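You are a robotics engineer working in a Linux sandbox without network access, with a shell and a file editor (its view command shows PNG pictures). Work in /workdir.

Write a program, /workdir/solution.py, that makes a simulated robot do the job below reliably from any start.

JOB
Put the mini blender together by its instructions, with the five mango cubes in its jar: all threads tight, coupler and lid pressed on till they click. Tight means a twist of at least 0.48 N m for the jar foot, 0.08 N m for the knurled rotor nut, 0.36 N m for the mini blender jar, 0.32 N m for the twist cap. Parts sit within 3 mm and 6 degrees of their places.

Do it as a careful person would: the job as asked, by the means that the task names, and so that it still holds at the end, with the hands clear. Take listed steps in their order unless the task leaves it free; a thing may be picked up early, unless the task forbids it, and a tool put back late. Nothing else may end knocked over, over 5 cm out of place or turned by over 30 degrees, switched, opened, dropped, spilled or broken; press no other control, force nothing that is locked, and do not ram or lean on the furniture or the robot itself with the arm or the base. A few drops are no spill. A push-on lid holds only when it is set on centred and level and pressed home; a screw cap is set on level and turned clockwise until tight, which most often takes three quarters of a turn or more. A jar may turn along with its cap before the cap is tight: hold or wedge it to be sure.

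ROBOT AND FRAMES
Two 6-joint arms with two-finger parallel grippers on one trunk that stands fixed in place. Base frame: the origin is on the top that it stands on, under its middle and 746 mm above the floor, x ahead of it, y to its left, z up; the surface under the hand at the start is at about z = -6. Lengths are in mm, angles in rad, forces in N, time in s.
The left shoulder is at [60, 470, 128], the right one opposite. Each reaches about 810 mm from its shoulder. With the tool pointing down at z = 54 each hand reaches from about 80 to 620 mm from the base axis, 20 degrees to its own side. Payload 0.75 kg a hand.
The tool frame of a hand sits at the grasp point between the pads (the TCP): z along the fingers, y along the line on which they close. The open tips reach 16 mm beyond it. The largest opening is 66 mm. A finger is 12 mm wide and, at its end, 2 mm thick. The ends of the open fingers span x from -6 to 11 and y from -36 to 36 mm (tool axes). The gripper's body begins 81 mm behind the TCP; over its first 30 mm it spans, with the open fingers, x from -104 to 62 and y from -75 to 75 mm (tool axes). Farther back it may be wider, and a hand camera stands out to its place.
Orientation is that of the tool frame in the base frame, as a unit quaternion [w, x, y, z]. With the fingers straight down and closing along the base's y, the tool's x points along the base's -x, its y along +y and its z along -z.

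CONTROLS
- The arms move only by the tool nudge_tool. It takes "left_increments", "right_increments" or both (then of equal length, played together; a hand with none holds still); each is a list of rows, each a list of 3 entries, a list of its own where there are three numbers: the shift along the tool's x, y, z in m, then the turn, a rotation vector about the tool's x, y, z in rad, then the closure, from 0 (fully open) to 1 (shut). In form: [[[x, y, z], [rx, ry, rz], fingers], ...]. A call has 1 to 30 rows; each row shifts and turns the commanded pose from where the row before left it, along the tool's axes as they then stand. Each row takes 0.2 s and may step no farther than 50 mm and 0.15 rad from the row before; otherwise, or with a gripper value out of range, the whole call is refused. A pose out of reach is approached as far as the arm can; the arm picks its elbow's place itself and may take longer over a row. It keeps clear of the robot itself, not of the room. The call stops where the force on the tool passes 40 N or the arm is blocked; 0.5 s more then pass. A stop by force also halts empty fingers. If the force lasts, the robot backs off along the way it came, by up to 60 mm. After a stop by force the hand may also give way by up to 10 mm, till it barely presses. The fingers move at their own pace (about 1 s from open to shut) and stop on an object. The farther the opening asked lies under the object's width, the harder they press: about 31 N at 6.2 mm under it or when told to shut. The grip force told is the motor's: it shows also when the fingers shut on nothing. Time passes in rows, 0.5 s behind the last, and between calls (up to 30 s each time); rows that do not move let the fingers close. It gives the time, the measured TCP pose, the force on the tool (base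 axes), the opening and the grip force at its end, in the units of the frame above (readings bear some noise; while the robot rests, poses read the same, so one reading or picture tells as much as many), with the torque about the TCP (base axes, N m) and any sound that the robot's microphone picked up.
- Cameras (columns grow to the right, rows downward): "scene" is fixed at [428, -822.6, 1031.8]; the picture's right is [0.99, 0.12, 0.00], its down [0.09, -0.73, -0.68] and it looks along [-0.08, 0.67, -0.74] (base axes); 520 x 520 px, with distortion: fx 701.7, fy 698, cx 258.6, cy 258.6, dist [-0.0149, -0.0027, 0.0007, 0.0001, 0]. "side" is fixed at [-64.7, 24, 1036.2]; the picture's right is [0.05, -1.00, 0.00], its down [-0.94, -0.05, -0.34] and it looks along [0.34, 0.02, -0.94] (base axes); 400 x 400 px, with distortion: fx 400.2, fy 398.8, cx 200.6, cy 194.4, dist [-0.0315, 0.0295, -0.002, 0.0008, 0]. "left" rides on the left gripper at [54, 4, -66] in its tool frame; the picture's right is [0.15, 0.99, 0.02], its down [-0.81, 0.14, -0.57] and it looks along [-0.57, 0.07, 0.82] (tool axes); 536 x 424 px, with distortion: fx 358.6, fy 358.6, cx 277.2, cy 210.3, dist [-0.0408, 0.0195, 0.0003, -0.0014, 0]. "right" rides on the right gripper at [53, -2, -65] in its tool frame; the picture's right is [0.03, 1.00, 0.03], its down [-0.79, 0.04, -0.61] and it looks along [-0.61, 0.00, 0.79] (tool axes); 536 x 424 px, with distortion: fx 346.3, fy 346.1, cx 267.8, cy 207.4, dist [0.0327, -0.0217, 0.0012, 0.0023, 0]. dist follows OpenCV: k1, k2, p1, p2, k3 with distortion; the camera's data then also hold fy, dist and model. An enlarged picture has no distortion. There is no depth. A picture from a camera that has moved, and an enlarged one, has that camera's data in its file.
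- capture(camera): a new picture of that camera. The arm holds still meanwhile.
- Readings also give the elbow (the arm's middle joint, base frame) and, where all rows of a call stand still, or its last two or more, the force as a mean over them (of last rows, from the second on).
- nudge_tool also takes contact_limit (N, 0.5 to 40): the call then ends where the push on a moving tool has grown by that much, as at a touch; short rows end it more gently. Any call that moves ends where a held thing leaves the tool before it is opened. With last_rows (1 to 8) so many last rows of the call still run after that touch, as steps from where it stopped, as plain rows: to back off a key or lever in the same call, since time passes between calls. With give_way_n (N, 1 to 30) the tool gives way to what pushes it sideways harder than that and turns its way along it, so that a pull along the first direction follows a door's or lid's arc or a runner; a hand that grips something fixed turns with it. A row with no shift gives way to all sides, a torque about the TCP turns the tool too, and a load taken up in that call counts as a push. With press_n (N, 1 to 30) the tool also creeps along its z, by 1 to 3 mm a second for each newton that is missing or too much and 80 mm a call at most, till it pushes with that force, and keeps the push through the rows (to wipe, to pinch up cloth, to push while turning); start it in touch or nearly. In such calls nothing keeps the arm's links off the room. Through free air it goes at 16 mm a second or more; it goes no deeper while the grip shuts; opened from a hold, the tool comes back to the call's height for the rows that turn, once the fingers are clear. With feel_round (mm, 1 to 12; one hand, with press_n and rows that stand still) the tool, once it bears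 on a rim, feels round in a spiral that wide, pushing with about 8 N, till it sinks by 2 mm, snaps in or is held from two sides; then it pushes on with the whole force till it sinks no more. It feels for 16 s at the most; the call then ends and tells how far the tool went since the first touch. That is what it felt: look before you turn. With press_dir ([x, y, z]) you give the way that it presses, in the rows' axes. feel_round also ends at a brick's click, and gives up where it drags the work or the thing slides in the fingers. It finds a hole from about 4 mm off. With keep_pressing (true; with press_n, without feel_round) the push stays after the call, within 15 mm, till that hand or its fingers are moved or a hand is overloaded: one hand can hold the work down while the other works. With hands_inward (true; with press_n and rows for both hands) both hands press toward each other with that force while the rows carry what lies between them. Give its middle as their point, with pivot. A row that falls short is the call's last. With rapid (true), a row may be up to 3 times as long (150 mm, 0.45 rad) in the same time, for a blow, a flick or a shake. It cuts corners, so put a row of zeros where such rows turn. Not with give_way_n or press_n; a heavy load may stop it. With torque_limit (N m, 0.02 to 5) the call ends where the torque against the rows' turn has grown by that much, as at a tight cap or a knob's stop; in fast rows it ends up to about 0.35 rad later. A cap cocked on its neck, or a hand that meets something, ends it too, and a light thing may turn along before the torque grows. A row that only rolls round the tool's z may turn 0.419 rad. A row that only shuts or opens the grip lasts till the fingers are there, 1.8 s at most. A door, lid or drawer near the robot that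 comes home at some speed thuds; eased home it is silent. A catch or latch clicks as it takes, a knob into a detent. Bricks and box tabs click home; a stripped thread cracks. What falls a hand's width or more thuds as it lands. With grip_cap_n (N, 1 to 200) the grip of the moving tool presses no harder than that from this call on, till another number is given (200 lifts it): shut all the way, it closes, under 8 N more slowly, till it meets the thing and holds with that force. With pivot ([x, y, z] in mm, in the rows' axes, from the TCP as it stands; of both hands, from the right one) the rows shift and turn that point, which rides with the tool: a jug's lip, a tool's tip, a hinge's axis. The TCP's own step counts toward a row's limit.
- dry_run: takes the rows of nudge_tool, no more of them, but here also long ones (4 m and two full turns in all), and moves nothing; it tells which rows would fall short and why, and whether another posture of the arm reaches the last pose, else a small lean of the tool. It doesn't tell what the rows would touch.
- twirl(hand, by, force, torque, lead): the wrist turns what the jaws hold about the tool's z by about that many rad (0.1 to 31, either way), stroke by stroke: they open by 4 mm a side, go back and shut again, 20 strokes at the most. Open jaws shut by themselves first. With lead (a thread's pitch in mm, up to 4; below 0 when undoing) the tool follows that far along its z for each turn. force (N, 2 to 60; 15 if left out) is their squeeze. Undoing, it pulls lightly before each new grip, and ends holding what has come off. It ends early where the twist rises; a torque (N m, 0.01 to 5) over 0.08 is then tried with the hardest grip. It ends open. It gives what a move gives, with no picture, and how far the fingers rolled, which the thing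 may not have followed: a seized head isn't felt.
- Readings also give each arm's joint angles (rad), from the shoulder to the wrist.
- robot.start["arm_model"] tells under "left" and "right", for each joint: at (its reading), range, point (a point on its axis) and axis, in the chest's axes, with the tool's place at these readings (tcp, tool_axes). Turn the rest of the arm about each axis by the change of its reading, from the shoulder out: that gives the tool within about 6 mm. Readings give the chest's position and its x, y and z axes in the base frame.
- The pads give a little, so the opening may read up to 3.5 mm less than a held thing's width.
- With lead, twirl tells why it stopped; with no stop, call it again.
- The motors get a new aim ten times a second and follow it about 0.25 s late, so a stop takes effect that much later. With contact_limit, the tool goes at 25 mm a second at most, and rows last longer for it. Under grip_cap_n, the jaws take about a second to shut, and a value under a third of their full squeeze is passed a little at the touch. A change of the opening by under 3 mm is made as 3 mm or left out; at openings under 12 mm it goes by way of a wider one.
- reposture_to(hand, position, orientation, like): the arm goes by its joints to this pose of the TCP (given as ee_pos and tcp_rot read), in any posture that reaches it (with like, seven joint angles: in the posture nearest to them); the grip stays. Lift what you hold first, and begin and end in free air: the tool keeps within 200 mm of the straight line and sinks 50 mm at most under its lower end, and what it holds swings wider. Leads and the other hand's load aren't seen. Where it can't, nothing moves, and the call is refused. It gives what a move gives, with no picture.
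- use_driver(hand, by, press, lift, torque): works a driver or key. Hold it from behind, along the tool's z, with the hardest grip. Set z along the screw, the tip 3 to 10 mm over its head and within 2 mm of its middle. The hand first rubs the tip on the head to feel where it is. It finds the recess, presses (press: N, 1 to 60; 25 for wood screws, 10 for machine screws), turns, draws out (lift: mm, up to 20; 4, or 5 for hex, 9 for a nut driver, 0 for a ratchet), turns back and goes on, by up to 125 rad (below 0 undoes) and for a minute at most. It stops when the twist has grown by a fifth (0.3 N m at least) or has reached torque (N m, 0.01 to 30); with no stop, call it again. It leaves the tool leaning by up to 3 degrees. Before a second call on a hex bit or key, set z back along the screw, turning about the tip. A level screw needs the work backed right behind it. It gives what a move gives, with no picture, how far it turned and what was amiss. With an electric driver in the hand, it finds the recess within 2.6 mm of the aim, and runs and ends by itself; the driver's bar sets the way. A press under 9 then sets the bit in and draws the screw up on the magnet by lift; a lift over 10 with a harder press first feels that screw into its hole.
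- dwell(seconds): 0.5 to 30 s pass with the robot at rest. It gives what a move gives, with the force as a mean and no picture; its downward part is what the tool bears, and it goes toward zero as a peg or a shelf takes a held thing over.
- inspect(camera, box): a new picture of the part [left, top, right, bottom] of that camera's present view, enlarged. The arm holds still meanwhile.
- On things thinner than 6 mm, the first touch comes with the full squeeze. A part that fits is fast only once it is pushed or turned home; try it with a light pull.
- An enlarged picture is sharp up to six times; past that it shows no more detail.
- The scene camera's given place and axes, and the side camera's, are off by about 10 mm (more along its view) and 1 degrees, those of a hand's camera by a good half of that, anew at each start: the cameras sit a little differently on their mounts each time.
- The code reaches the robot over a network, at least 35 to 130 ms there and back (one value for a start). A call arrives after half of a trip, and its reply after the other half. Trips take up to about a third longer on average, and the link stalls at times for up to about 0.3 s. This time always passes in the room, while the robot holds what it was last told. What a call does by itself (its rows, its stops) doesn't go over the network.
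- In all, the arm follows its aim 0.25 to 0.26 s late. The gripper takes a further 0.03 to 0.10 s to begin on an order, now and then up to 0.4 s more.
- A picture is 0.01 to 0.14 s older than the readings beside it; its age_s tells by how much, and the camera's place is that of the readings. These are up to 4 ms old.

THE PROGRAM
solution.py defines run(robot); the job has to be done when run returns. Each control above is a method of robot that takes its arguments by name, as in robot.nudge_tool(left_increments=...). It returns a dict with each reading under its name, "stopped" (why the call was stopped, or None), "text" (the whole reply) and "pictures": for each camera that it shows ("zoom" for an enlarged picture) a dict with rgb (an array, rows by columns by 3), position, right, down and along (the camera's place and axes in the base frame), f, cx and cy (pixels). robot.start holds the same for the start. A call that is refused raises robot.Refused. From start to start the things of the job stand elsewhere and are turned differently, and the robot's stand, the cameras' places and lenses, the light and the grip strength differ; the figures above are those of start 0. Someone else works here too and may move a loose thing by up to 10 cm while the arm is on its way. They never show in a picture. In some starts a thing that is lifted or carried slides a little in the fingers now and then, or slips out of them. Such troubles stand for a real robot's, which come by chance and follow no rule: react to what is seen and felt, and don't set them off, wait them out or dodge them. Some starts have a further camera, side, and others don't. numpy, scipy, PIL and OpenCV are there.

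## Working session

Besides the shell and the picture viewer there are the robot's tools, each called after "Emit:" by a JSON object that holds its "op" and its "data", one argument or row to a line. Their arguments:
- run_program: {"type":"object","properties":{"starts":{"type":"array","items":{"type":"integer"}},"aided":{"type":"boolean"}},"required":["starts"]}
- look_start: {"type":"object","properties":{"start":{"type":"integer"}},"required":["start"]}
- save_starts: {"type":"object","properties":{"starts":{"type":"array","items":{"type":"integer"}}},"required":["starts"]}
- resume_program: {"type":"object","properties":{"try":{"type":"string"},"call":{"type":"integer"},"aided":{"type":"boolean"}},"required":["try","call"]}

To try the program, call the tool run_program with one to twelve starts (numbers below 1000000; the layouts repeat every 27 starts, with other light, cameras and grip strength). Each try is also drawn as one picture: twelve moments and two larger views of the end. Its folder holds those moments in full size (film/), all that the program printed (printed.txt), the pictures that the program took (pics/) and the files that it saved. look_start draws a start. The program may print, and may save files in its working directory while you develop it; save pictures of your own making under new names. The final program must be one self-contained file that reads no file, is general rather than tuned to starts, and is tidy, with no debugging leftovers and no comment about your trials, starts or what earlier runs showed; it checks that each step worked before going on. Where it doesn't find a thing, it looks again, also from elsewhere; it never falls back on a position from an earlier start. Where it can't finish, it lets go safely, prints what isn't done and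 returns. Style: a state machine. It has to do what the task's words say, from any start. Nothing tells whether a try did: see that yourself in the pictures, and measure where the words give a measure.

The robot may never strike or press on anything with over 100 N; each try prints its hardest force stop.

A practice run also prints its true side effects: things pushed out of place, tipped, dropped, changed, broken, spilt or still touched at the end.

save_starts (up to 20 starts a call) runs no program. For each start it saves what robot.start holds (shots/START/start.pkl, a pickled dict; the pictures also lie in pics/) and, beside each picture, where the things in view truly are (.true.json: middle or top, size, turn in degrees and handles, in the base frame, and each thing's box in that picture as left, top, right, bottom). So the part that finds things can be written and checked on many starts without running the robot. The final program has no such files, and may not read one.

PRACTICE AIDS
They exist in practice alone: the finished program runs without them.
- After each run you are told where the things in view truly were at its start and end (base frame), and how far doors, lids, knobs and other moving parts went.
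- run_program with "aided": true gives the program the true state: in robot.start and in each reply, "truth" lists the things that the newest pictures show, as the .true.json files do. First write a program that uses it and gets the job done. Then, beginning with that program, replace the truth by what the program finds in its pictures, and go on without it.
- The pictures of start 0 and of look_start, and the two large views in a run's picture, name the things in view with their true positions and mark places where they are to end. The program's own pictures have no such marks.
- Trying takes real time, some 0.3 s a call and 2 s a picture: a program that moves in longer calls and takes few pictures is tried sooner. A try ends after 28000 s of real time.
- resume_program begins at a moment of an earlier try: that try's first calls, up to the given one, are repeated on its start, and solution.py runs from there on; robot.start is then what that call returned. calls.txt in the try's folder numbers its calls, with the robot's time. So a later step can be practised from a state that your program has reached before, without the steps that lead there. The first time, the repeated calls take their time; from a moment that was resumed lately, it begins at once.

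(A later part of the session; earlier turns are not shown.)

```bash
cd /workdir && wc -l src/* && cat src/p00_head* src/p20_shapes*
```

```text
   63 src/dev0.py
  107 src/p00_head.py
  353 src/p10_vision.py
  220 src/p20_shapes.py
  219 src/p30_arm.py
  144 src/p40_survey.py
  122 src/p50_room.py
  141 src/p60_finder.py
  138 src/p70_plans.py
  362 src/p80_job.py
 1869 total
"""Assemble the mini blender with two arms, guided by the hand cameras."""
from copy import copy
from functools import lru_cache
from itertools import product
from typing import NamedTuple

import cv2
import numpy as np
from scipy.linalg import block_diag
from scipy.spatial import ConvexHull
from scipy.spatial.transform import Rotation

HANDS = ("left", "right")
X_AXIS, Y_AXIS, UP = np.eye(3)


# ---------------------------------------------------------------- geometry (mm, rad)

def rot(vector):
    return Rotation.from_rotvec(np.asarray(vector, float)).as_matrix()


def rotvec(matrix):
    return Rotation.from_matrix(matrix).as_rotvec()


def unit(vector):
    return vector / (np.linalg.norm(vector, axis=-1, keepdims=True) + 1e-12)


def wrap(angle, period=2 * np.pi):
    return (angle + period / 2) % period - period / 2


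def bearing(vector):
    return np.arctan2(vector[1], vector[0])


def heading(angle):
    return np.array([np.cos(angle), np.sin(angle), 0.0])


def pose(rotation=None, position=(0, 0, 0)):
    frame = np.eye(4)
    frame[:3, 3] = position
    if rotation is not None:
        frame[:3, :3] = rotation
    return frame


def inverse(frame):
    return pose(frame[:3, :3].T, -frame[:3, :3].T @ frame[:3, 3])


def apply(frame, points):
    return np.asarray(points, float) @ frame[:3, :3].T + frame[:3, 3]


def shift(x=0.0, y=0.0, z=0.0):
    return pose(None, (x, y, z))


def spin(angle):
    return pose(rot(angle * UP))


def motion(twist):
    """The small motion with this shift and rotation vector."""
    return pose(rot(twist[3:]), twist[:3])


def twist_of(frame):
    return np.r_[frame[:3, 3], rotvec(frame[:3, :3])]


def swing(start, end):
    """The shortest rotation that takes one direction to another."""
    normal = np.cross(start, end)
    return rot(unit(normal) * np.arctan2(np.linalg.norm(normal), start @ end))


def turned(frame, centre, angle):
    """A pose turned clockwise about the upright axis through a point."""
    return shift(*centre) @ spin(-angle) @ shift(*-centre) @ frame


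def raised(frame, height):
    return shift(z=height) @ frame


def apart(first, second):
    """The level distance between two points."""
    return np.hypot(first[0] - second[0], first[1] - second[1])


def ball(centre, radius):
    return centre + radius * np.vstack([np.eye(3), -np.eye(3)])


def tilt_of(frame):
    return np.arccos(np.clip(frame[2, 2], -1, 1))


def upright(frame):
    return pose(swing(frame[:3, 2], UP) @ frame[:3, :3], frame[:3, 3])


# ---------------------------------------------------------------- the hand

OPENING = 66.0
TIP = np.array([3.8, 0.0, 16.0])            # between the fingertips, in the tool frame


def tool_axes(yaw, lean=0.0):
    """Fingers down and closing level, the camera looking toward yaw, the tips swung that way by lean."""
    return rot(yaw * UP) @ rot(-lean * Y_AXIS) @ np.diag([-1.0, 1.0, -1.0])


def tool_at(tip, axes):
    return pose(axes, tip - axes @ TIP)


def backed(tool, way=40.0):
    return tool @ shift(z=-way)


def cuboid(low, high):
    return np.stack(np.meshgrid(*zip(low, high)), -1).reshape(-1, 3).astype(float)


def drum(radius, bottom, top, sides=48):
    return np.array([radius * heading(2 * np.pi * k / sides) + z * UP for k in range(sides) for z in (bottom, top)])


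def finger_corners(opening, side):
    """One finger in the tool frame: four corners for each section, from its tip to its root."""
    sections = [(16, -1.1, 8.65, -0.25, 1.3), (-24, -16.2, 16.75, 4.1, 18.7), (-55, -27, 26, 6, 29),
                (-80, -16, 22, 6, 28)]
    return np.array([(x, side * (y + opening / 2), z) for z, x0, x1, y0, y1 in sections
                     for x, y in ((x0, y0), (x1, y0), (x1, y1), (x0, y1))])


def fingers_outline(opening):
    """The fingers' outline as the hand's own camera sees it."""
    lines = []
    for side in (1, -1):
        chain = finger_corners(opening, side)[[6, 2, 1, 0, 4]][::side]
        lines += [(start, end, LIGHTER) for start, end in zip(chain, chain[1:])]
    return Shape(lines=lines, faint=0.01)


@lru_cache(maxsize=None)
def fingers(opening):
    return [Block(finger_corners(opening, side), 1.0) for side in (1, -1)]


def spread_in_bore(radius, depth, lean, farthest=40.0):
    """How far ahead of a bore's axis the fingertips have most room at a depth, and the opening that fills it."""
    corners = finger_corners(0, 1)
    outer = (np.linspace(corners[[2, 3]], corners[[6, 7]], 41), np.linspace(corners[[6, 7]], corners[[10, 11]], 32))
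    points = (np.vstack(outer).reshape(-1, 3) - TIP) @ tool_axes(0, lean).T
    points = points[points[:, 2] < depth]
    ahead = np.linspace(-farthest, farthest, 161)
    room = (np.sqrt(np.maximum(radius ** 2 - (points[:, 0] + ahead[:, None]) ** 2, 0)) - points[:, 1]).min(1)
    return ahead[room.argmax()], 2 * room.max()


HAND_BODY = [Block(cuboid((-20, -76, -106), (36, 76, -80))),        # the fingers' rail
             Block(cuboid((-108, -23, -134), (-28, 23, -92))),      # the housing on its back
             Block(cuboid((30, -12, -92), (64, 12, -68))),          # the camera
             Block(cuboid((-32, -32, -235), (28, 32, -106)))]       # the wrist


# ---------------------------------------------------------------- the parts at their mean size

class Grip(NamedTuple):
    """A way to take a part, with the fingers closing along its y or spreading in a bore."""

    width: float                            # of what lies between the fingers, or of the bore
    tip: float                              # the fingertips' height on the part
    top: float                              # the upper edge of the gripped faces
    yaws: tuple = tuple(range(0, 360, 5))   # the turns of the hand about the part that will do, in degrees
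    aside: float = 0.0                      # how far from the part's axis it is taken
    spare: float = 14.0                     # the room left for the fingers to come in
    force: float = 200.0
    inside: bool = False
    least_lean: float = -1.0

    def hold(self, lean, scale):
        """The tool's pose on the part, and the opening that it is held with."""
        tip = self.tip * scale + 4.9 * abs(np.sin(lean))
        depth = self.top * scale - tip
        ahead, opening = depth / 2 * np.tan(lean), self.width * scale
        if self.inside:
            ahead, opening = spread_in_bore(opening / 2, depth, lean)
        return tool_at(np.array([ahead, self.aside * scale, tip]), tool_axes(0, lean)), opening

    def loosened(self, opening):
        return float(np.clip(opening + (-self.spare if self.inside else self.spare), 0, OPENING))


class Part:
    """A kind of part. Heights are those of its bottom.

    seat:    above the base's bottom, once it is home
    rests:   above that, when it is set in but not yet fastened
    entry:   above that, when it has missed its opening
    play:    how far off its axis it may be set in
    levels:  above the table, about where it may lie
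    twist:   the torque (N m) that makes it tight, with some to spare
    turn:    about how far (rad) it has to be turned
    push:    the force (N) that holds the blender down meanwhile
    carries: whether the next parts are lined up by it
    sure:    the share of its edges that nothing else bears out
    landmark: the edges by which it is first picked out
    """

    def __init__(self, name, shape, outline, grips=(), seat=0.0, rests=0.0, entry=0.0, play=1.2, levels=(6,),
                 fastening="lay", twist=0.0, turn=0.0, push=0.0, carries=False, sure=0.65, landmark=None):
        self.name, self.shape, self.grips, self.levels = name, shape, grips, levels
        self.body, self.height = Block(outline), outline[:, 2].max()
        self.swept = Block(np.vstack([apply(spin(k * np.pi / 6), outline) for k in range(12)]))
        self.girth, self.sure, self.landmark = outline[:, 1].max(), sure, landmark or shape
        self.seat, self.rests, self.entry, self.play = seat, rests, entry, play
        self.fastening, self.twist, self.turn, self.push, self.carries = fastening, twist, turn, push, carries


def section(*corners):
    return [start + end for start, end in zip(corners, corners[1:])]


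def strip(start, end, half_width, heights, turn=0.0, sides=(0, 1, 2, 3)):
    """The sides of a rectangle that runs outward along x, turned about z."""
    corners = apply(spin(turn), [(start, -half_width, heights[0]), (end, -half_width, heights[1]),
                                 (end, half_width, heights[1]), (start, half_width, heights[0])])
    return [(corners[i], corners[(i + 1) % 4], ANY) for i in sides]


def rounded(low, high, radius):
    """The corners of a cuboid with rounded edges."""
    out = unit(np.array(list(product((-1, -0.5, -0.01, 0.01, 0.5, 1), repeat=3))))
    return np.where(out > 0, np.subtract(high, radius), np.add(low, radius)) + radius * out


BASE = Part(
    "base",
    Shape(walls=section((0, 84.6), (35.9, 84.6), (37.9, 96.2), (43.8, 96.2), (45.1, 84.6), (52, 83), (58, 72),
                        (61.7, 55), (67.3, 18), (67.3, 8)),
          rings=[(43.8, 96.2, ANY), (37.9, 96.2, ANY), (45.1, 84.6, LIGHTER), (35.9, 84.6, -LIGHTER),
                 (3.65, 92.1, REDDER), (67.3, 8, ANY)]),
    np.vstack([drum(78, 0, 55, 12), drum(48, 0, 97, 12)]), carries=True)
COUPLER = Part(
    "coupler",
    Shape(walls=section((0, 11.9), (12.5, 11.9), (12.5, 0)),
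          rings=[(12.5, 11.9, ANY), (12.5, 0, ANY)],
          lines=[line for k in range(6) for line in strip(5.35, 11.95, 1.37, (15.25, 15.25), k * np.pi / 3)],
          period=np.pi / 3),
    drum(13, 0, 15.3, 12), [Grip(25, 4.5, 11.9)], seat=85.3, rests=1.2, entry=6.8, play=0.8,
    fastening="press", sure=0.76)
FOOT = Part(
    "jar foot",
    Shape(walls=section((0, 50), (2.9, 49), (2.9, 25), (7.4, 25), (7.4, 22.2), (37, 22.2), (37, 33), (38.8, 37.5),
                        (41.1, 37.5), (40.5, 17), (35.6, 11), (35.6, 0)),
          rings=[(41.1, 37.5, ANY), (38.8, 37.5, ANY), (29, 22.2, -LIGHTER), (7.4, 25, ANY), (40.5, 17, ANY),
                 (35.6, 0, LIGHTER)],
          flanks=[(2.9, 27, 2.9, 48, ANY)]),
    np.vstack([drum(42, 0, 37.5, 12), [(0, 0, 50)]]), [Grip(76, 24.5, 37.5, inside=True, least_lean=0.4)],
    seat=87, rests=1.4, entry=10.9, fastening="screw", twist=0.56, turn=1.9, push=18, carries=True)
ROTOR = Part(
    "rotor",
    Shape(walls=section((3.3, 15.4), (8.7, 15.4), (8.7, 0)),
          rings=[(8.7, 15.4, ANY), (3.3, 15.4, LIGHTER)],
          lines=[line for turn in (0, np.pi) for line in strip(8.7, 24.3, 3.55, (8.6, 13.8), turn, (0, 1, 2))
                 + strip(8.7, 25.8, 3.55, (2.2, 2.2), turn + np.pi / 2, (0, 1, 2))],
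          period=np.pi),
    drum(26, 0, 15.4, 12), [Grip(17.4, 5.5, 15.4, (0, 20, 160, 180, 200, 340))],
    seat=112.4, entry=23.5, play=0.8, sure=0.72)
NUT = Part(
    "rotor nut",
    Shape(walls=section((0, 15.9), (5.2, 15.9), (8.9, 13.3), (9.1, 0)),
          rings=[(8.85, 13.3, ANY), (5.15, 15.9, ANY), (9, 0, -WARMER)],
          flanks=[(9, 0, 8.85, 13.3, -WARMER)]),
    drum(9.5, 0, 15.9, 12), [Grip(18.2, 4, 13.3, force=27)], seat=128, rests=6.3, entry=8.3,
    fastening="screw", play=0.8, twist=0.11, turn=43, push=8, sure=0.7)
RING = Part(
    "sealing ring",
    Shape(walls=section((30.1, 0), (30.1, 4), (36.2, 4), (36.2, 0)),
          rings=[(36.2, 4, ANY), (36.2, 0, -WARMER), (30.1, 4, ANY), (30.1, 0, WARMER)]),
    drum(37, 0, 4, 12), [Grip(6.1, -1, 4, (75, 90, 105, 255, 270, 285), aside=33.2, spare=9)],
    seat=109.1, rests=17, entry=17, levels=(28, 4))
JAR_RIM = [(44.25, 130, -LIGHTER), (41.35, 130, LIGHTER)]
JAR = Part(
    "jar",
    Shape(rings=JAR_RIM + [(35.6, 0, ANY), (32.5, 0, ANY)],
          flanks=[(42.2, 40, 44.25, 128, ANY)],
          rods=[((47, 0, 113), (62, 0, 113), 6, LIGHTER), ((76.4, 0, 98), (76.4, 0, 72), 6, LIGHTER),
                ((62, 0, 55.3), (47, 0, 55.3), 6, LIGHTER)],
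          period=2 * np.pi, enough=0.35),
    np.vstack([drum(45, 0, 130, 12), cuboid((70, -6, 50), (83, 6, 119))]),
    [Grip(82.4, tip, 130, spare=16, inside=True) for tip in (103, 112)],
    seat=113.1, rests=3.3, entry=9.7, fastening="screw", twist=0.45, turn=5.4, push=14, carries=True, sure=0.5,
    landmark=Shape(rings=JAR_RIM))
CUBE = Part(
    "mango cube",
    Shape(lumps=[(rounded((-9.6, -9.6, 0), (9.6, 9.6, 20.2), 3), -(REDDER + WARMER + LIGHTER / 2) / 1.4)],
          period=np.pi / 2, enough=0.45, vague=0.4, faint=0.015),
    cuboid((-10.4, -10.4, 0), (10.4, 10.4, 20.7)), [Grip(20.5, 7, 20.7, (0, 90, 180, 270), force=4)],
    seat=JAR.seat + JAR.height, fastening="fill", sure=0.55)
LID = Part(
    "lid",
    Shape(walls=section((21.9, 5), (21.9, 30.8), (26.5, 30.8), (26.8, 14.4), (47.13, 14.4), (47.13, 9.9), (40, 9.9),
                        (40, 0)),
          rings=[(47.13, 14.4, ANY), (47.13, 9.9, LIGHTER), (26.5, 30.8, ANY), (21.9, 30.8, ANY), (26.8, 14.4, ANY)]),
    np.vstack([drum(48, 0, 14.4, 12), drum(27, 0, 30.8, 12)]), [Grip(53, 17.5, 30.8)],
    seat=233.6, rests=1.5, entry=9.5, fastening="press", carries=True)
CAP = Part(
    "twist cap",
    Shape(lumps=[(drum(25, 10.3, 13.5), -LIGHTER), (drum(19.9, 0, 10.3), -LIGHTER),
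                 (rounded((-20, -3.8, 13.5), (20, 3.8, 26.8), 1.2), -LIGHTER)],
          period=np.pi, enough=0.4),
    np.vstack([drum(25.5, 0, 13.5, 12), cuboid((-20, -4, 13), (20, 4, 26.8))]),
    [Grip(7.6, 15.5, 26.8, (0, 180)), Grip(39.5, 15.5, 26.8, (90, 270), spare=12)],
    seat=254.8, rests=3, entry=9.6, fastening="screw", twist=0.38, turn=1.9, push=10, sure=0.52)

STEPS = [COUPLER, FOOT, ROTOR, NUT, RING, JAR] + [CUBE] * 5 + [LID, CAP]
```

```bash
cd /workdir && cat src/p30_arm*
```

```text
# ---------------------------------------------------------------- the arms

FLANGE = np.array([[0, 0, 1], [0, 1, 0], [-1, 0, 0]], float)        # tool axes on the last link
STIFFNESS = np.array([70, 235, 235, 70, 70, 9.5])                   # N m per rad
LOWEST = np.array([-2.3, -1.8, 0.3, -1.5, 0.2, -2.98])              # the joint angles that are used
HIGHEST = np.array([2.3, -0.1, 2.75, 1.5, 2.18, 2.98])
STILL = [0.0, 0.0, 0.0]


class Trouble(Exception):
    """A step did not go as it should."""


class Link:
    """The robot and its newest readings."""

    def __init__(self, robot):
        self.robot = robot
        self.readings = {key: value for key, value in robot.start.items() if key != "pictures"}
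        self.heard = ""

    def call(self, control, **arguments):
        try:
            reply = getattr(self.robot, control)(**arguments)
        except self.robot.Refused as refusal:
            raise Trouble(f"{control} was refused: {refusal}") from None
        self.readings.update({key: value for key, value in reply.items() if key != "pictures"})
        self.heard += " ".join(str(value) for key, value in reply.items() if "sound" in key or "heard" in key)
        return reply


class Arm:
    """One arm. Its joint angles are those that the motors report; poses are where the tool truly is."""

    def __init__(self, link, name):
        self.link, self.name = link, name
        model = link.readings["arm_model"][name]
        shoulder, elbow, wrist = np.array(model["point"])[[1, 3, 5]]
        self.shoulder = shoulder + link.readings["chest position"]
        self.lengths = np.linalg.norm([elbow - shoulder, wrist - elbow, model["tcp"] - wrist], axis=1)
        self.errors = np.zeros(9)           # of the six joints' zeros and of the shoulder's place
        self.aim = self.joints              # where the joints would come to rest in free air
        self.departure = self.joints        # where they stood before the last move
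        self.side = np.zeros(6)             # the way each joint was last driven
        self.lead = np.zeros(6)             # how far the command lies beyond the aim, to push
        self.jaws = OPENING                 # the opening asked for
        self.load = np.zeros((0, 3))        # points on the skin of what it carries

    def reading(self, what):
        return np.array(self.link.readings[f"{self.name}_{what}"], float)

    @property
    def read_pose(self):
        rotation = Rotation.from_quat(np.roll(self.reading("tcp_rot"), -1)).as_matrix()
        return pose(rotation, self.reading("ee_pos"))

    @property
    def joints(self):
        return self.backward(self.read_pose)

    @property
    def frame(self):
        return self.true_pose(self.joints)

    @property
    def opening(self):
        return float(self.reading("opening"))

    @property
    def skin(self):
        blocks = HAND_BODY + fingers(round(self.opening)) + fingers(round(self.jaws))
        return np.vstack([block.skin for block in blocks] + [self.load])

    def bodies(self):
        frame = self.frame
        return [(block, frame) for block in fingers(self.opening) + HAND_BODY]

    def links(self, joints):
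        """The frame behind each joint."""
        frames, frame = [], shift(*self.shoulder)
        turns = rot(np.array([UP, Y_AXIS, Y_AXIS, X_AXIS, Y_AXIS, X_AXIS]) * joints[:, None])
        for turn, length in zip(turns, (0, 0, self.lengths[0], self.lengths[1], 0, self.lengths[2])):
            frame = frame @ pose(turn, (length, 0, 0))
            frames.append(frame)
        return frames

    def forward(self, joints):
        return self.links(joints)[-1] @ pose(FLANGE)

    def backward(self, frame, least_elbow=0.0):
        """Joint angles for a pose, elbow up, or for the nearest pose with the elbow bent enough."""
        upper, fore, hand = self.lengths
        wrist = frame[:3, 3] - hand * frame[:3, 2] - self.shoulder
        elbow = np.arccos(np.clip((wrist @ wrist - upper ** 2 - fore ** 2) / (2 * upper * fore), -1, 1))
        elbow = max(elbow, least_elbow)
        pitch = -np.arctan2(wrist[2], np.hypot(*wrist[:2]))
        pitch -= np.arctan2(fore * np.sin(elbow), upper + fore * np.cos(elbow))
        rest = (rot(bearing(wrist) * UP) @ rot((pitch + elbow) * Y_AXIS)).T @ frame[:3, :3] @ FLANGE.T
        return np.array([bearing(wrist), pitch, elbow, np.arctan2(rest[1, 0], -rest[2, 0]),
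                         np.arccos(np.clip(rest[0, 0], -1, 1)), np.arctan2(rest[0, 1], rest[0, 2])])

    def jacobian(self, joints, point):
        frames = self.links(joints)
        axes = np.array([frame[:3, k] for frame, k in zip(frames, (2, 1, 1, 0, 1, 0))])
        return np.vstack([np.cross(axes, point - np.array(frames)[:, :3, 3]).T, axes.T])

    def true_pose(self, joints, errors=None):
        errors = self.errors if errors is None else errors
        return shift(*errors[6:]) @ self.forward(joints + errors[:6])

    def joints_for(self, frame):
        return np.clip(self.backward(shift(*-self.errors[6:]) @ frame, LOWEST[2]) - self.errors[:6], LOWEST, HIGHEST)

    def leeway(self, frame):
        """How far (rad) a pose keeps the joints from their ends and from awkward postures."""
        joints = self.joints_for(frame)
        elbow_out = np.cos(joints[1]) * np.sin(joints[0]) * np.sign(self.shoulder[1])
        return min(np.minimum(joints - LOWEST, HIGHEST - joints).min() - 0.07, 0.18 - elbow_out)

    @staticmethod
    def slack(joints):
        """How far each joint sags, and how far its friction holds it back."""
        load = 0.306 * np.cos(joints[1]) + 0.2 * np.cos(joints[1] + joints[2])
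        return (np.array([0, 0.002 + 0.038 * load, 0.009, 0, 0, 0]),
                np.array([0.002, 0.001 + 0.03 * abs(load), 0.0065, 0.0028, 0.0028, 0.0028]))

    @property
    def command(self):
        sag, play = self.slack(self.aim)
        return self.forward(self.aim - sag + self.side * play + self.lead)

    def anchor(self):
        """After a move through free air, take the joints to be where the command puts them."""
        joints, play = self.joints, self.slack(self.aim)[1]
        side = self.side + (self.aim - joints) / play
        went = np.sign(np.round((joints - self.departure) / 0.002))
        self.side = np.where(went, went * np.clip(side * went, 0.4, 1.1), np.clip(side, -2, 2))
        self.aim = joints

    def send(self, path, rest=1, eager=1000.0, press=0.0, at=STILL, **options):
        """Drive to these joint angles one after the other, pressing down (N) at a point.

        Returns why the arm stopped, if it did."""
        rows, closure, self.departure = [], float(1 - self.jaws / OPENING), self.joints
        for joints in path:
            way = joints - self.aim
            more = -press / 1000 * self.jacobian(joints + self.errors[:6], at)[2] / STIFFNESS - self.lead
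            rates = [self.jacobian(via, self.forward(via)[:3, 3]) @ (way + more)
                     for via in np.linspace(self.aim, joints, 3)]
            count = int((np.linalg.norm(np.reshape(rates, (-1, 2, 3)), axis=2) / [26, 0.1]).max()) + 1
            for _ in range(count):
                before, self.aim, self.lead = self.command, self.aim + way / count, self.lead + more / count
                self.side = np.clip(self.side + np.clip(eager * way, -1.3, 1.3),
                                    np.minimum(self.side, -1), np.maximum(self.side, 1))
                step = twist_of(inverse(before) @ self.command)
                rows.append([(step[:3] / 1000).tolist(), step[3:].tolist(), closure])
        rows += [[STILL, STILL, closure]] * rest
        for first in range(0, len(rows), 30):
            reply = self.link.call("nudge_tool", **{f"{self.name}_increments": rows[first:first + 30]}, **options)
            if reply["stopped"]:
                self.aim, self.lead, self.side = self.joints, np.zeros(6), np.divide(*self.slack(self.joints))
                return reply["stopped"]
        return None

    def route(self, goals, step=26.0):
        """Joint angles along a way through some poses: straight where it is short, else round the shoulder."""
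        path = [self.aim]
        for goal in goals:
            start, end = path[-1], self.joints_for(goal)
            begin, finish = self.true_pose(start)[:3, 3], self.true_pose(end)[:3, 3]
            count = int(max(np.linalg.norm(finish - begin) / step, np.abs(end - start).max() / 0.09)) + 1
            straight = [2] if apart(begin, finish) > 80 else [0, 1, 2]
            for share in np.arange(1, count + 1) / count:
                via = self.true_pose(start + share * (end - start))
                via[straight, 3] = (begin + share * (finish - begin))[straight]
                path.append(self.joints_for(via))
        return path[1:]

    def go(self, path, **options):
        """Drive along a way on which nothing should be met."""
        stopped = self.send(path, **options)
        if stopped:
            raise Trouble(stopped)

    def move(self, goal, step=26.0):
        self.go(self.route([goal], step))

    def miss(self, goal):
        """The shift of the fingertips and the turn that would take the tool to a pose."""
        frame = self.frame
        return np.r_[apply(goal, TIP) - apply(frame, TIP), rotvec(goal[:3, :3] @ frame[:3, :3].T)]

    def settle(self, goal, across=0.6, height=1.5, turn=0.015, tries=10):
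        """In free air, correct the tool's pose till it is within these bounds, reversing few joints."""
        bounds = np.array([across, across, height, turn, turn, turn])
        for _ in range(tries):
            self.anchor()
            miss = self.miss(goal) / bounds
            if max(np.hypot(*miss[:2]), abs(miss[2]), np.linalg.norm(miss[3:])) < 1:
                break
            rates = self.jacobian(self.aim, apply(goal, TIP)) / bounds[:, None]
            way = np.linalg.solve(rates, miss)
            moving = np.ones(6, bool)
            for joint in np.argsort(np.abs(way)):
                fewer = moving & (np.arange(6) != joint)
                trial = np.linalg.lstsq(rates * fewer, miss, rcond=None)[0]
                if way[joint] * self.side[joint] < 0 and np.linalg.norm(rates @ trial - miss) < 0.6:
                    moving, way = fewer, trial
            self.go([self.aim + 0.4 * way, self.aim + 0.8 * way], rest=0)

    def relax(self):
        """Take the push off whatever the hand bears on, without moving."""
        self.send(np.linspace(self.aim, self.joints, 4)[1:], eager=0)

    def grip(self, opening, force=200):
        self.jaws = opening
        self.send([], rest=5, grip_cap_n=force)
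```

```bash
cd /workdir && head -c 29000 src/p80_job*
```

```text
# ---------------------------------------------------------------- the job

MOST_TROUBLES = 6                           # for one part


class Job:
    """A state machine: each state is a method that returns the next one."""

    def __init__(self, robot):
        self.link = Link(robot)
        self.room = Room(self.link)
        self.finder, self.planner = Finder(self.room), Planner(self.room)
        self.to_do = list(STEPS)
        self.engaged = []                   # the holds whose fingers are at a part
        self.hold = None                    # the newest hold on the part in work
        self.in_hand = None                 # that part's pose in the tool frame
        self.centre = None                  # the point about which it is turned
        self.lost_cubes = 0
        self.begin_part()

    def begin_part(self):
        self.thing = None                   # the part in work, where it was last let go or seen
        self.carried = False
        self.set_in = False                 # whether it has been set on its seat
        self.turned = 0.0
        self.troubles = 0

    @property
    def part(self):
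        return self.to_do[0]

    @property
    def arm(self):
        return self.hold.arm

    def work(self, state):
        while state:
            #D enter(self, state)
            try:
                state = state()
            except Trouble as trouble:
                print(f"{self.part.name}, {state.__name__}: {trouble}")
                self.troubles += 1
                if self.troubles >= MOST_TROUBLES:
                    state = self.finish
                elif state not in (self.calibrate, self.take_stock):
                    state = self.recover

    # ------------------------------------------------------------ handling

    def take(self, hold, frame):
        """Shut a hand on a part that stands still; returns the part's pose in the tool frame."""
        arm, part = hold.arm, hold.part
        arm.jaws = hold.loose
        self.room.travel(arm, backed(frame @ hold.tool, hold.way))
        seen = self.room.cameras[arm].look_for(part.shape.sized(self.room.scale), frame, 7)
        if not seen.support:
            raise Trouble("it is not where it was")
        frame = upright(Estimate(frame, [1.5, 1.5, 1, 0.002, 0.002, 0.1]).refined(seen).frame)
        #D log('take', part.name, off(part, frame), round(seen.support, 2))
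        tool = frame @ hold.tool
        arm.settle(backed(tool, hold.way - 8), 1.5, 3, 0.03)
        self.engaged.append(hold)
        for way in (6, 0):
            arm.move(backed(tool, way), 5)
            if np.linalg.norm(arm.miss(backed(tool, way))[:3]) > 7:
                raise Trouble("the fingers met something")
            if way:
                arm.settle(backed(tool, way), 0.8, 1.2)
        #D before = arm.miss(tool)[:3]
        arm.grip(OPENING if hold.grip.inside else 0, hold.grip.force)
        #D log('  gripped', arm.opening, round(hold.opening, 1), before.round(1), arm.miss(tool)[:3].round(1))
        if not hold.is_shut_on_part():
            raise Trouble("the fingers missed it")
        centred = np.eye(3)[:2] if hold.grip.inside else tool[None, :3, 1]
        return inverse(arm.frame) @ shift(*-centred.T @ centred @ arm.miss(tool)[:3]) @ frame

    def let_go(self):
        """Open the hands that are at a part, and draw them back."""
        holds, self.engaged, self.carried = self.engaged, [], False
        for hold in holds:
            hold.arm.relax()
        for hold in holds:
            hold.arm.load = hold.arm.load[:0]
            hold.arm.grip(hold.loose)
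        for hold in holds[::-1]:
            hold.arm.anchor()
            hold.arm.move(backed(hold.arm.frame, hold.way), 6)

    def watch(self, arm):
        """Bring an arm's camera to look at the seat from beside the other hand's work."""
        seat, tip = self.room.seat(self.part), self.part.grips[0].tip
        busy = [(WORKSPACE, shift(*place + tip * UP)) for place in (seat[:3, 3], self.thing.place)]
        arm.jaws = OPENING
        return self.room.face(arm, seat[:3, 3] + 10 * UP, 320, 0.5, avoid=busy)

    def find_seat(self, arm):
        """Make sure with one arm's camera of where the blender stands."""
        room = self.room
        for _ in range(3):
            found = self.watch(arm).look_for(room.stack_shape(self.part), room.seat(self.part), 20)
            if found.support:
                room.base.frame = shift(*found.place[:2], room.base.place[2])
                #D log('seat', off(BASE, room.base.frame), round(found.support, 2))
                return
            self.finder.find_base(arm)
        raise Trouble("its seat is not to be seen")

    def held(self):
        """Where the held part should be by now."""
        tool = self.arm.frame
        frame, lever = tool @ self.in_hand, np.eye(6)
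        lever[:3, 3:] = np.cross(np.eye(3), frame[:3, 3] - apply(tool, TIP)).T
        return Estimate(frame, lever @ rotated(np.diag([2, 0.5, 2, 0.02, 0.05, 0.03]) ** 2, tool[:3, :3]) @ lever.T)

    def measure(self, expected, radius=6):
        """Where the part and its seat are, by both cameras."""
        room = self.room
        shape, stack = self.part.shape.sized(room.scale), room.stack_shape(self.part)
        seat = Estimate(room.seat(self.part), [4, 4, 1.2, 0.006, 0.006, 0.1])
        own, other = [[camera.look_for(shape, expected.frame, radius, 0.08, behind=[(stack, seat.frame)]),
                       camera.look_for(stack, seat.frame, radius + 4, behind=[(shape, expected.frame)])]
                      for camera in (room.cameras[self.arm], room.cameras[room.other[self.arm]])]
        part, seat = fused([expected.refined(own[0]), seat.refined(own[1])], other)
        room.base.frame = shift(*seat.place - self.part.seat * room.scale * UP)
        #D measured(self, expected, own, other, part, seat)
        return part, seat

    def measure_held(self):
        """Bring the held part's pose in the hand up to date; returns its offset from its seat."""
        found, seat = self.measure(self.held())
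        if not seat.support or not found.support:
            raise Trouble("it is not seen over its seat")
        self.in_hand = inverse(self.arm.frame) @ found.frame
        return found.place - seat.place

    def release(self):
        """Let the part go where it is set in; returns where it and its seat are seen then."""
        if self.hold in self.engaged:
            self.thing.frame = upright(self.held().frame)
            self.room.base.frame = shift(*self.thing.place[:2], self.room.base.place[2])
            if self.part.fastening == "lay":
                self.thing.frame[2, 3] = self.room.seat(self.part)[2, 3]
        self.let_go()
        found, seat = self.measure(Estimate(self.thing.frame, [4, 4, 4, 0.05, 0.05, 1]), 8)
        if not found.support:
            self.set_in = False
            raise Trouble("it is not on its seat")
        self.thing.frame = upright(found.frame)
        return found, seat

    def turn(self, tools, **options):
        """Turn the held part through these poses of the tool, pressing it down; returns why it stopped."""
        arm, before = self.arm, self.arm.frame
        stopped = arm.send(arm.route(tools), press=self.part.push, at=self.centre, **options)
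        self.turned += (0.3 - rotvec(arm.frame[:3, :3] @ before[:3, :3].T)[2]) % (2 * np.pi) - 0.3
        if stopped and "torque" not in stopped:
            raise Trouble(stopped)
        return stopped

    # ------------------------------------------------------------ states

    def calibrate(self):
        room = self.room
        self.finder.find_mounts()
        self.finder.find_base(room.arms[0])
        for arm in room.arms:
            self.finder.survey_base(arm)
            room.park(arm)
        room.table = room.base.place[2]
        room.fixtures.append((LEAFLET, room.base.frame))
        return self.take_stock

    def take_stock(self):
        room = self.room
        self.finder.take_stock(self.to_do)
        if not any(thing.part is JAR for thing in room.loose):
            raise Trouble("the jar is not to be found")
        room.floor = TRAYS, shift(z=room.table)
        for thing in [thing for thing in room.loose if thing.part in (FOOT, LID)]:
            for roll in (-1.2, 1.2):
                self.finder.calibrate_on(room.nearer_arm(thing.place), thing, (210, 0.05, roll), 18)
        room.base.frame = shift(*room.survey[room.base])
        return self.find

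    def find(self):
        room, last_seen = self.room, [self.thing.place[:2]] if self.thing else []
        for _ in range(4):
            self.finder.take_stock([self.part], last_seen)
            things = [thing for thing in room.loose if thing.part is self.part]
            if not things:
                break
            self.thing = max(things, key=lambda thing: thing.score)
            if self.finder.locate(self.thing):
                return self.pick
            last_seen = [self.thing.place[:2]]
        if self.part is CUBE and self.lost_cubes >= self.to_do.count(CUBE):
            print("A cube that slipped is not on the table; it is taken to have fallen into the jar.")
            return self.go_on
        raise Trouble("it is not to be found")

    def pick(self):
        room = self.room
        self.hold = self.planner.for_picking(self.thing)
        self.find_seat(room.other[self.arm])
        self.in_hand = self.take(self.hold, self.thing.frame)
        room.loose.remove(self.thing)
        self.carried = True
        self.arm.load = apply(self.in_hand, self.part.body.skin * room.scale)
        self.arm.move(raised(self.arm.frame, 30), 8)
        return self.fill if self.part is CUBE else self.place

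    def place(self):
        """Line the held part up over its seat, and lower it till it bears on it."""
        room, arm, part = self.room, self.arm, self.part
        turn = self.planner.for_placing(self.hold)

        def above(height):
            return raised(room.seat(part) @ turn @ inverse(self.in_hand), height * room.scale)

        room.travel(arm, above(part.entry + 22))
        self.measure_held()
        for _ in range(4):
            arm.move(above(part.entry + 4), 5)
            arm.settle(above(part.entry + 4), 0.6 * part.play)
            if np.hypot(*self.measure_held()[:2]) < part.play:
                break
        self.link.heard = ""
        loosely = part.rests == part.entry
        for height in np.arange(part.rests - (0 if loosely else 5), part.entry + 2, 5)[::-1]:
            arm.move(above(height), 2)
            reached = -arm.miss(above(0))[2] / room.scale
            #D log('  lower', round(height, 1), 'reached', round(reached, 1), arm.miss(above(0))[:2].round(1), truly(part).split(' yaw')[0])
            if reached > height + 4.5:
                break
        offset = self.measure_held()
        highest = part.rests + 4 if loosely else (part.rests + part.entry) / 2 + 0.5
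        if np.hypot(*offset[:2]) > 2 * part.play or offset[2] > highest:
            raise Trouble("it does not go in")
        self.carried, self.set_in = False, True
        return getattr(self, part.fastening)

    def lay(self):
        return self.check

    def press(self):
        arm, joints = self.arm, self.arm.joints
        for force in (12, 20, 26, 32):
            if "snap" in self.link.heard or arm.send([joints], 3, 0, force, self.held().place):
                break
            #D log('  press', force, self.link.heard, arm.reading('wrist_force'), (self.held().frame - self.room.seat(self.part))[:3, 3])
        if "snap" not in self.link.heard:
            raise Trouble("it does not click")
        return self.check

    def screw(self):
        """One brisk stroke, which ends where the twist rises."""
        arm, part = self.arm, self.part
        self.centre = apply(arm.frame @ self.in_hand, self.hold.grip.tip * UP)
        arm.go([arm.joints], eager=0, press=part.push, at=self.centre)
        if part is CAP:
            steadying = self.planner.for_steadying(LID, self.hold, self.planner.stroke(arm, self.centre, part.turn))
            self.take(steadying, self.room.seat(LID))
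        stroke = self.planner.stroke(arm, self.centre, 2 * np.pi, NOTCH if part is NUT else NOTCH / 2)
        stopped = self.turn(stroke, torque_limit=max(part.twist / 4, 0.06))
        #D log('  stroke', len(stroke), stopped, 'turned', round(np.degrees(self.turned)), 'M', arm.reading('torque'), arm.opening, (self.held().frame - self.room.seat(part))[:3, 3].round(1), truly(part))
        if stopped:
            return self.tighten
        if self.turned > 1.3 * part.turn + 4:
            self.turned = 0.0
            raise Trouble("it does not get tight")
        return self.regrip

    def tighten(self):
        """Turn on in small steps till the twist is surely high enough, or stays high."""
        arm, twists = self.arm, []
        friction = 0.05 + 0.25 * abs(np.sin(self.hold.lean))       # what the joints may add to the reading
        arm.go([arm.joints], eager=0, press=self.part.push, at=self.centre)
        for tool in self.planner.stroke(arm, self.centre, 0.9, NOTCH / 4):
            self.turn([tool], rest=0)
            twists.append(arm.reading("torque")[2] - self.part.twist)
            #D TW.append((round(twists[-1] + self.part.twist, 2).item(), round(np.degrees(self.turned))))
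            if twists[-1] > friction or np.sum(np.greater(twists, 0)) > 8:
                #D log('  tight', TW, arm.opening, truly(self.part)); TW.clear()
                return self.check
        #D log('  not tight', TW, arm.opening, truly(self.part)); TW.clear()
        return self.regrip

    def regrip(self):
        self.release()
        watcher = self.room.other[self.arm]
        self.hold = self.planner.for_turning(self.part, self.thing.frame, max(self.part.turn - self.turned, 1.2))
        self.in_hand = inverse(self.hold.tool)
        if self.arm is watcher:
            self.watch(self.room.other[watcher])
        self.in_hand = self.take(self.hold, self.thing.frame)
        return getattr(self, self.part.fastening)

    def check(self):
        found, seat = self.release()
        aside = apart(found.place, seat.place) if seat.support else 0
        if aside > 3 or found.place[2] - seat.place[2] > 2.5 or tilt_of(found.frame) > 0.1:
            raise Trouble("it does not sit right")
        self.room.built.append(self.part)
        return self.go_on

    def fill(self):
        """Lower a cube into the jar and let it go there."""
        room, arm = self.room, self.arm
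        opening = self.hold.opening + 6
        mouth = self.planner.for_filling(arm, opening)
        room.travel(arm, backed(room.seat(JAR) @ mouth.tool, mouth.way + 15))
        if not self.measure(self.held())[1].support:
            raise Trouble("the jar is not where it was")
        tool = room.seat(JAR) @ mouth.tool
        arm.settle(backed(tool, mouth.way), 1.5, 3, 0.03)
        arm.move(tool, 6)
        if not self.hold.is_shut_on_part():
            raise Trouble("it is no longer in the fingers")
        self.hold.loose, self.hold.way = opening, mouth.way
        self.let_go()
        return self.go_on

    def go_on(self):
        self.to_do.pop(0)
        self.begin_part()
        return self.find if self.to_do else self.finish

    def recover(self):
        """Get back to a state from which the part in work can be tried again."""
        if self.set_in:
            return self.regrip
        if self.carried:
            self.arm.relax()
            self.arm.move(raised(self.arm.frame, 35), 6)
            if self.hold.is_shut_on_part():
                self.find_seat(self.room.other[self.arm])
                return self.fill if self.part is CUBE else self.place
            self.thing.frame = self.held().frame
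            self.lost_cubes += self.part is CUBE
        self.let_go()
        return self.find

    def finish(self):
        """Put down what is still held, take the hands away and tell what is left."""
        room = self.room
        try:
            if self.carried:
                tool = self.thing.frame @ inverse(self.in_hand)
                room.travel(self.arm, raised(tool, 30))
                self.arm.move(tool, 5)
            self.let_go()
            for arm in room.arms:
                room.park(arm)
        except Trouble as trouble:
            print(f"The hands could not be taken away: {trouble}")
        print("Not done: " + ", ".join(part.name for part in self.to_do) if self.to_do else "The blender is together.")


def run(robot):
    job = Job(robot)
    job.work(job.calibrate)
```

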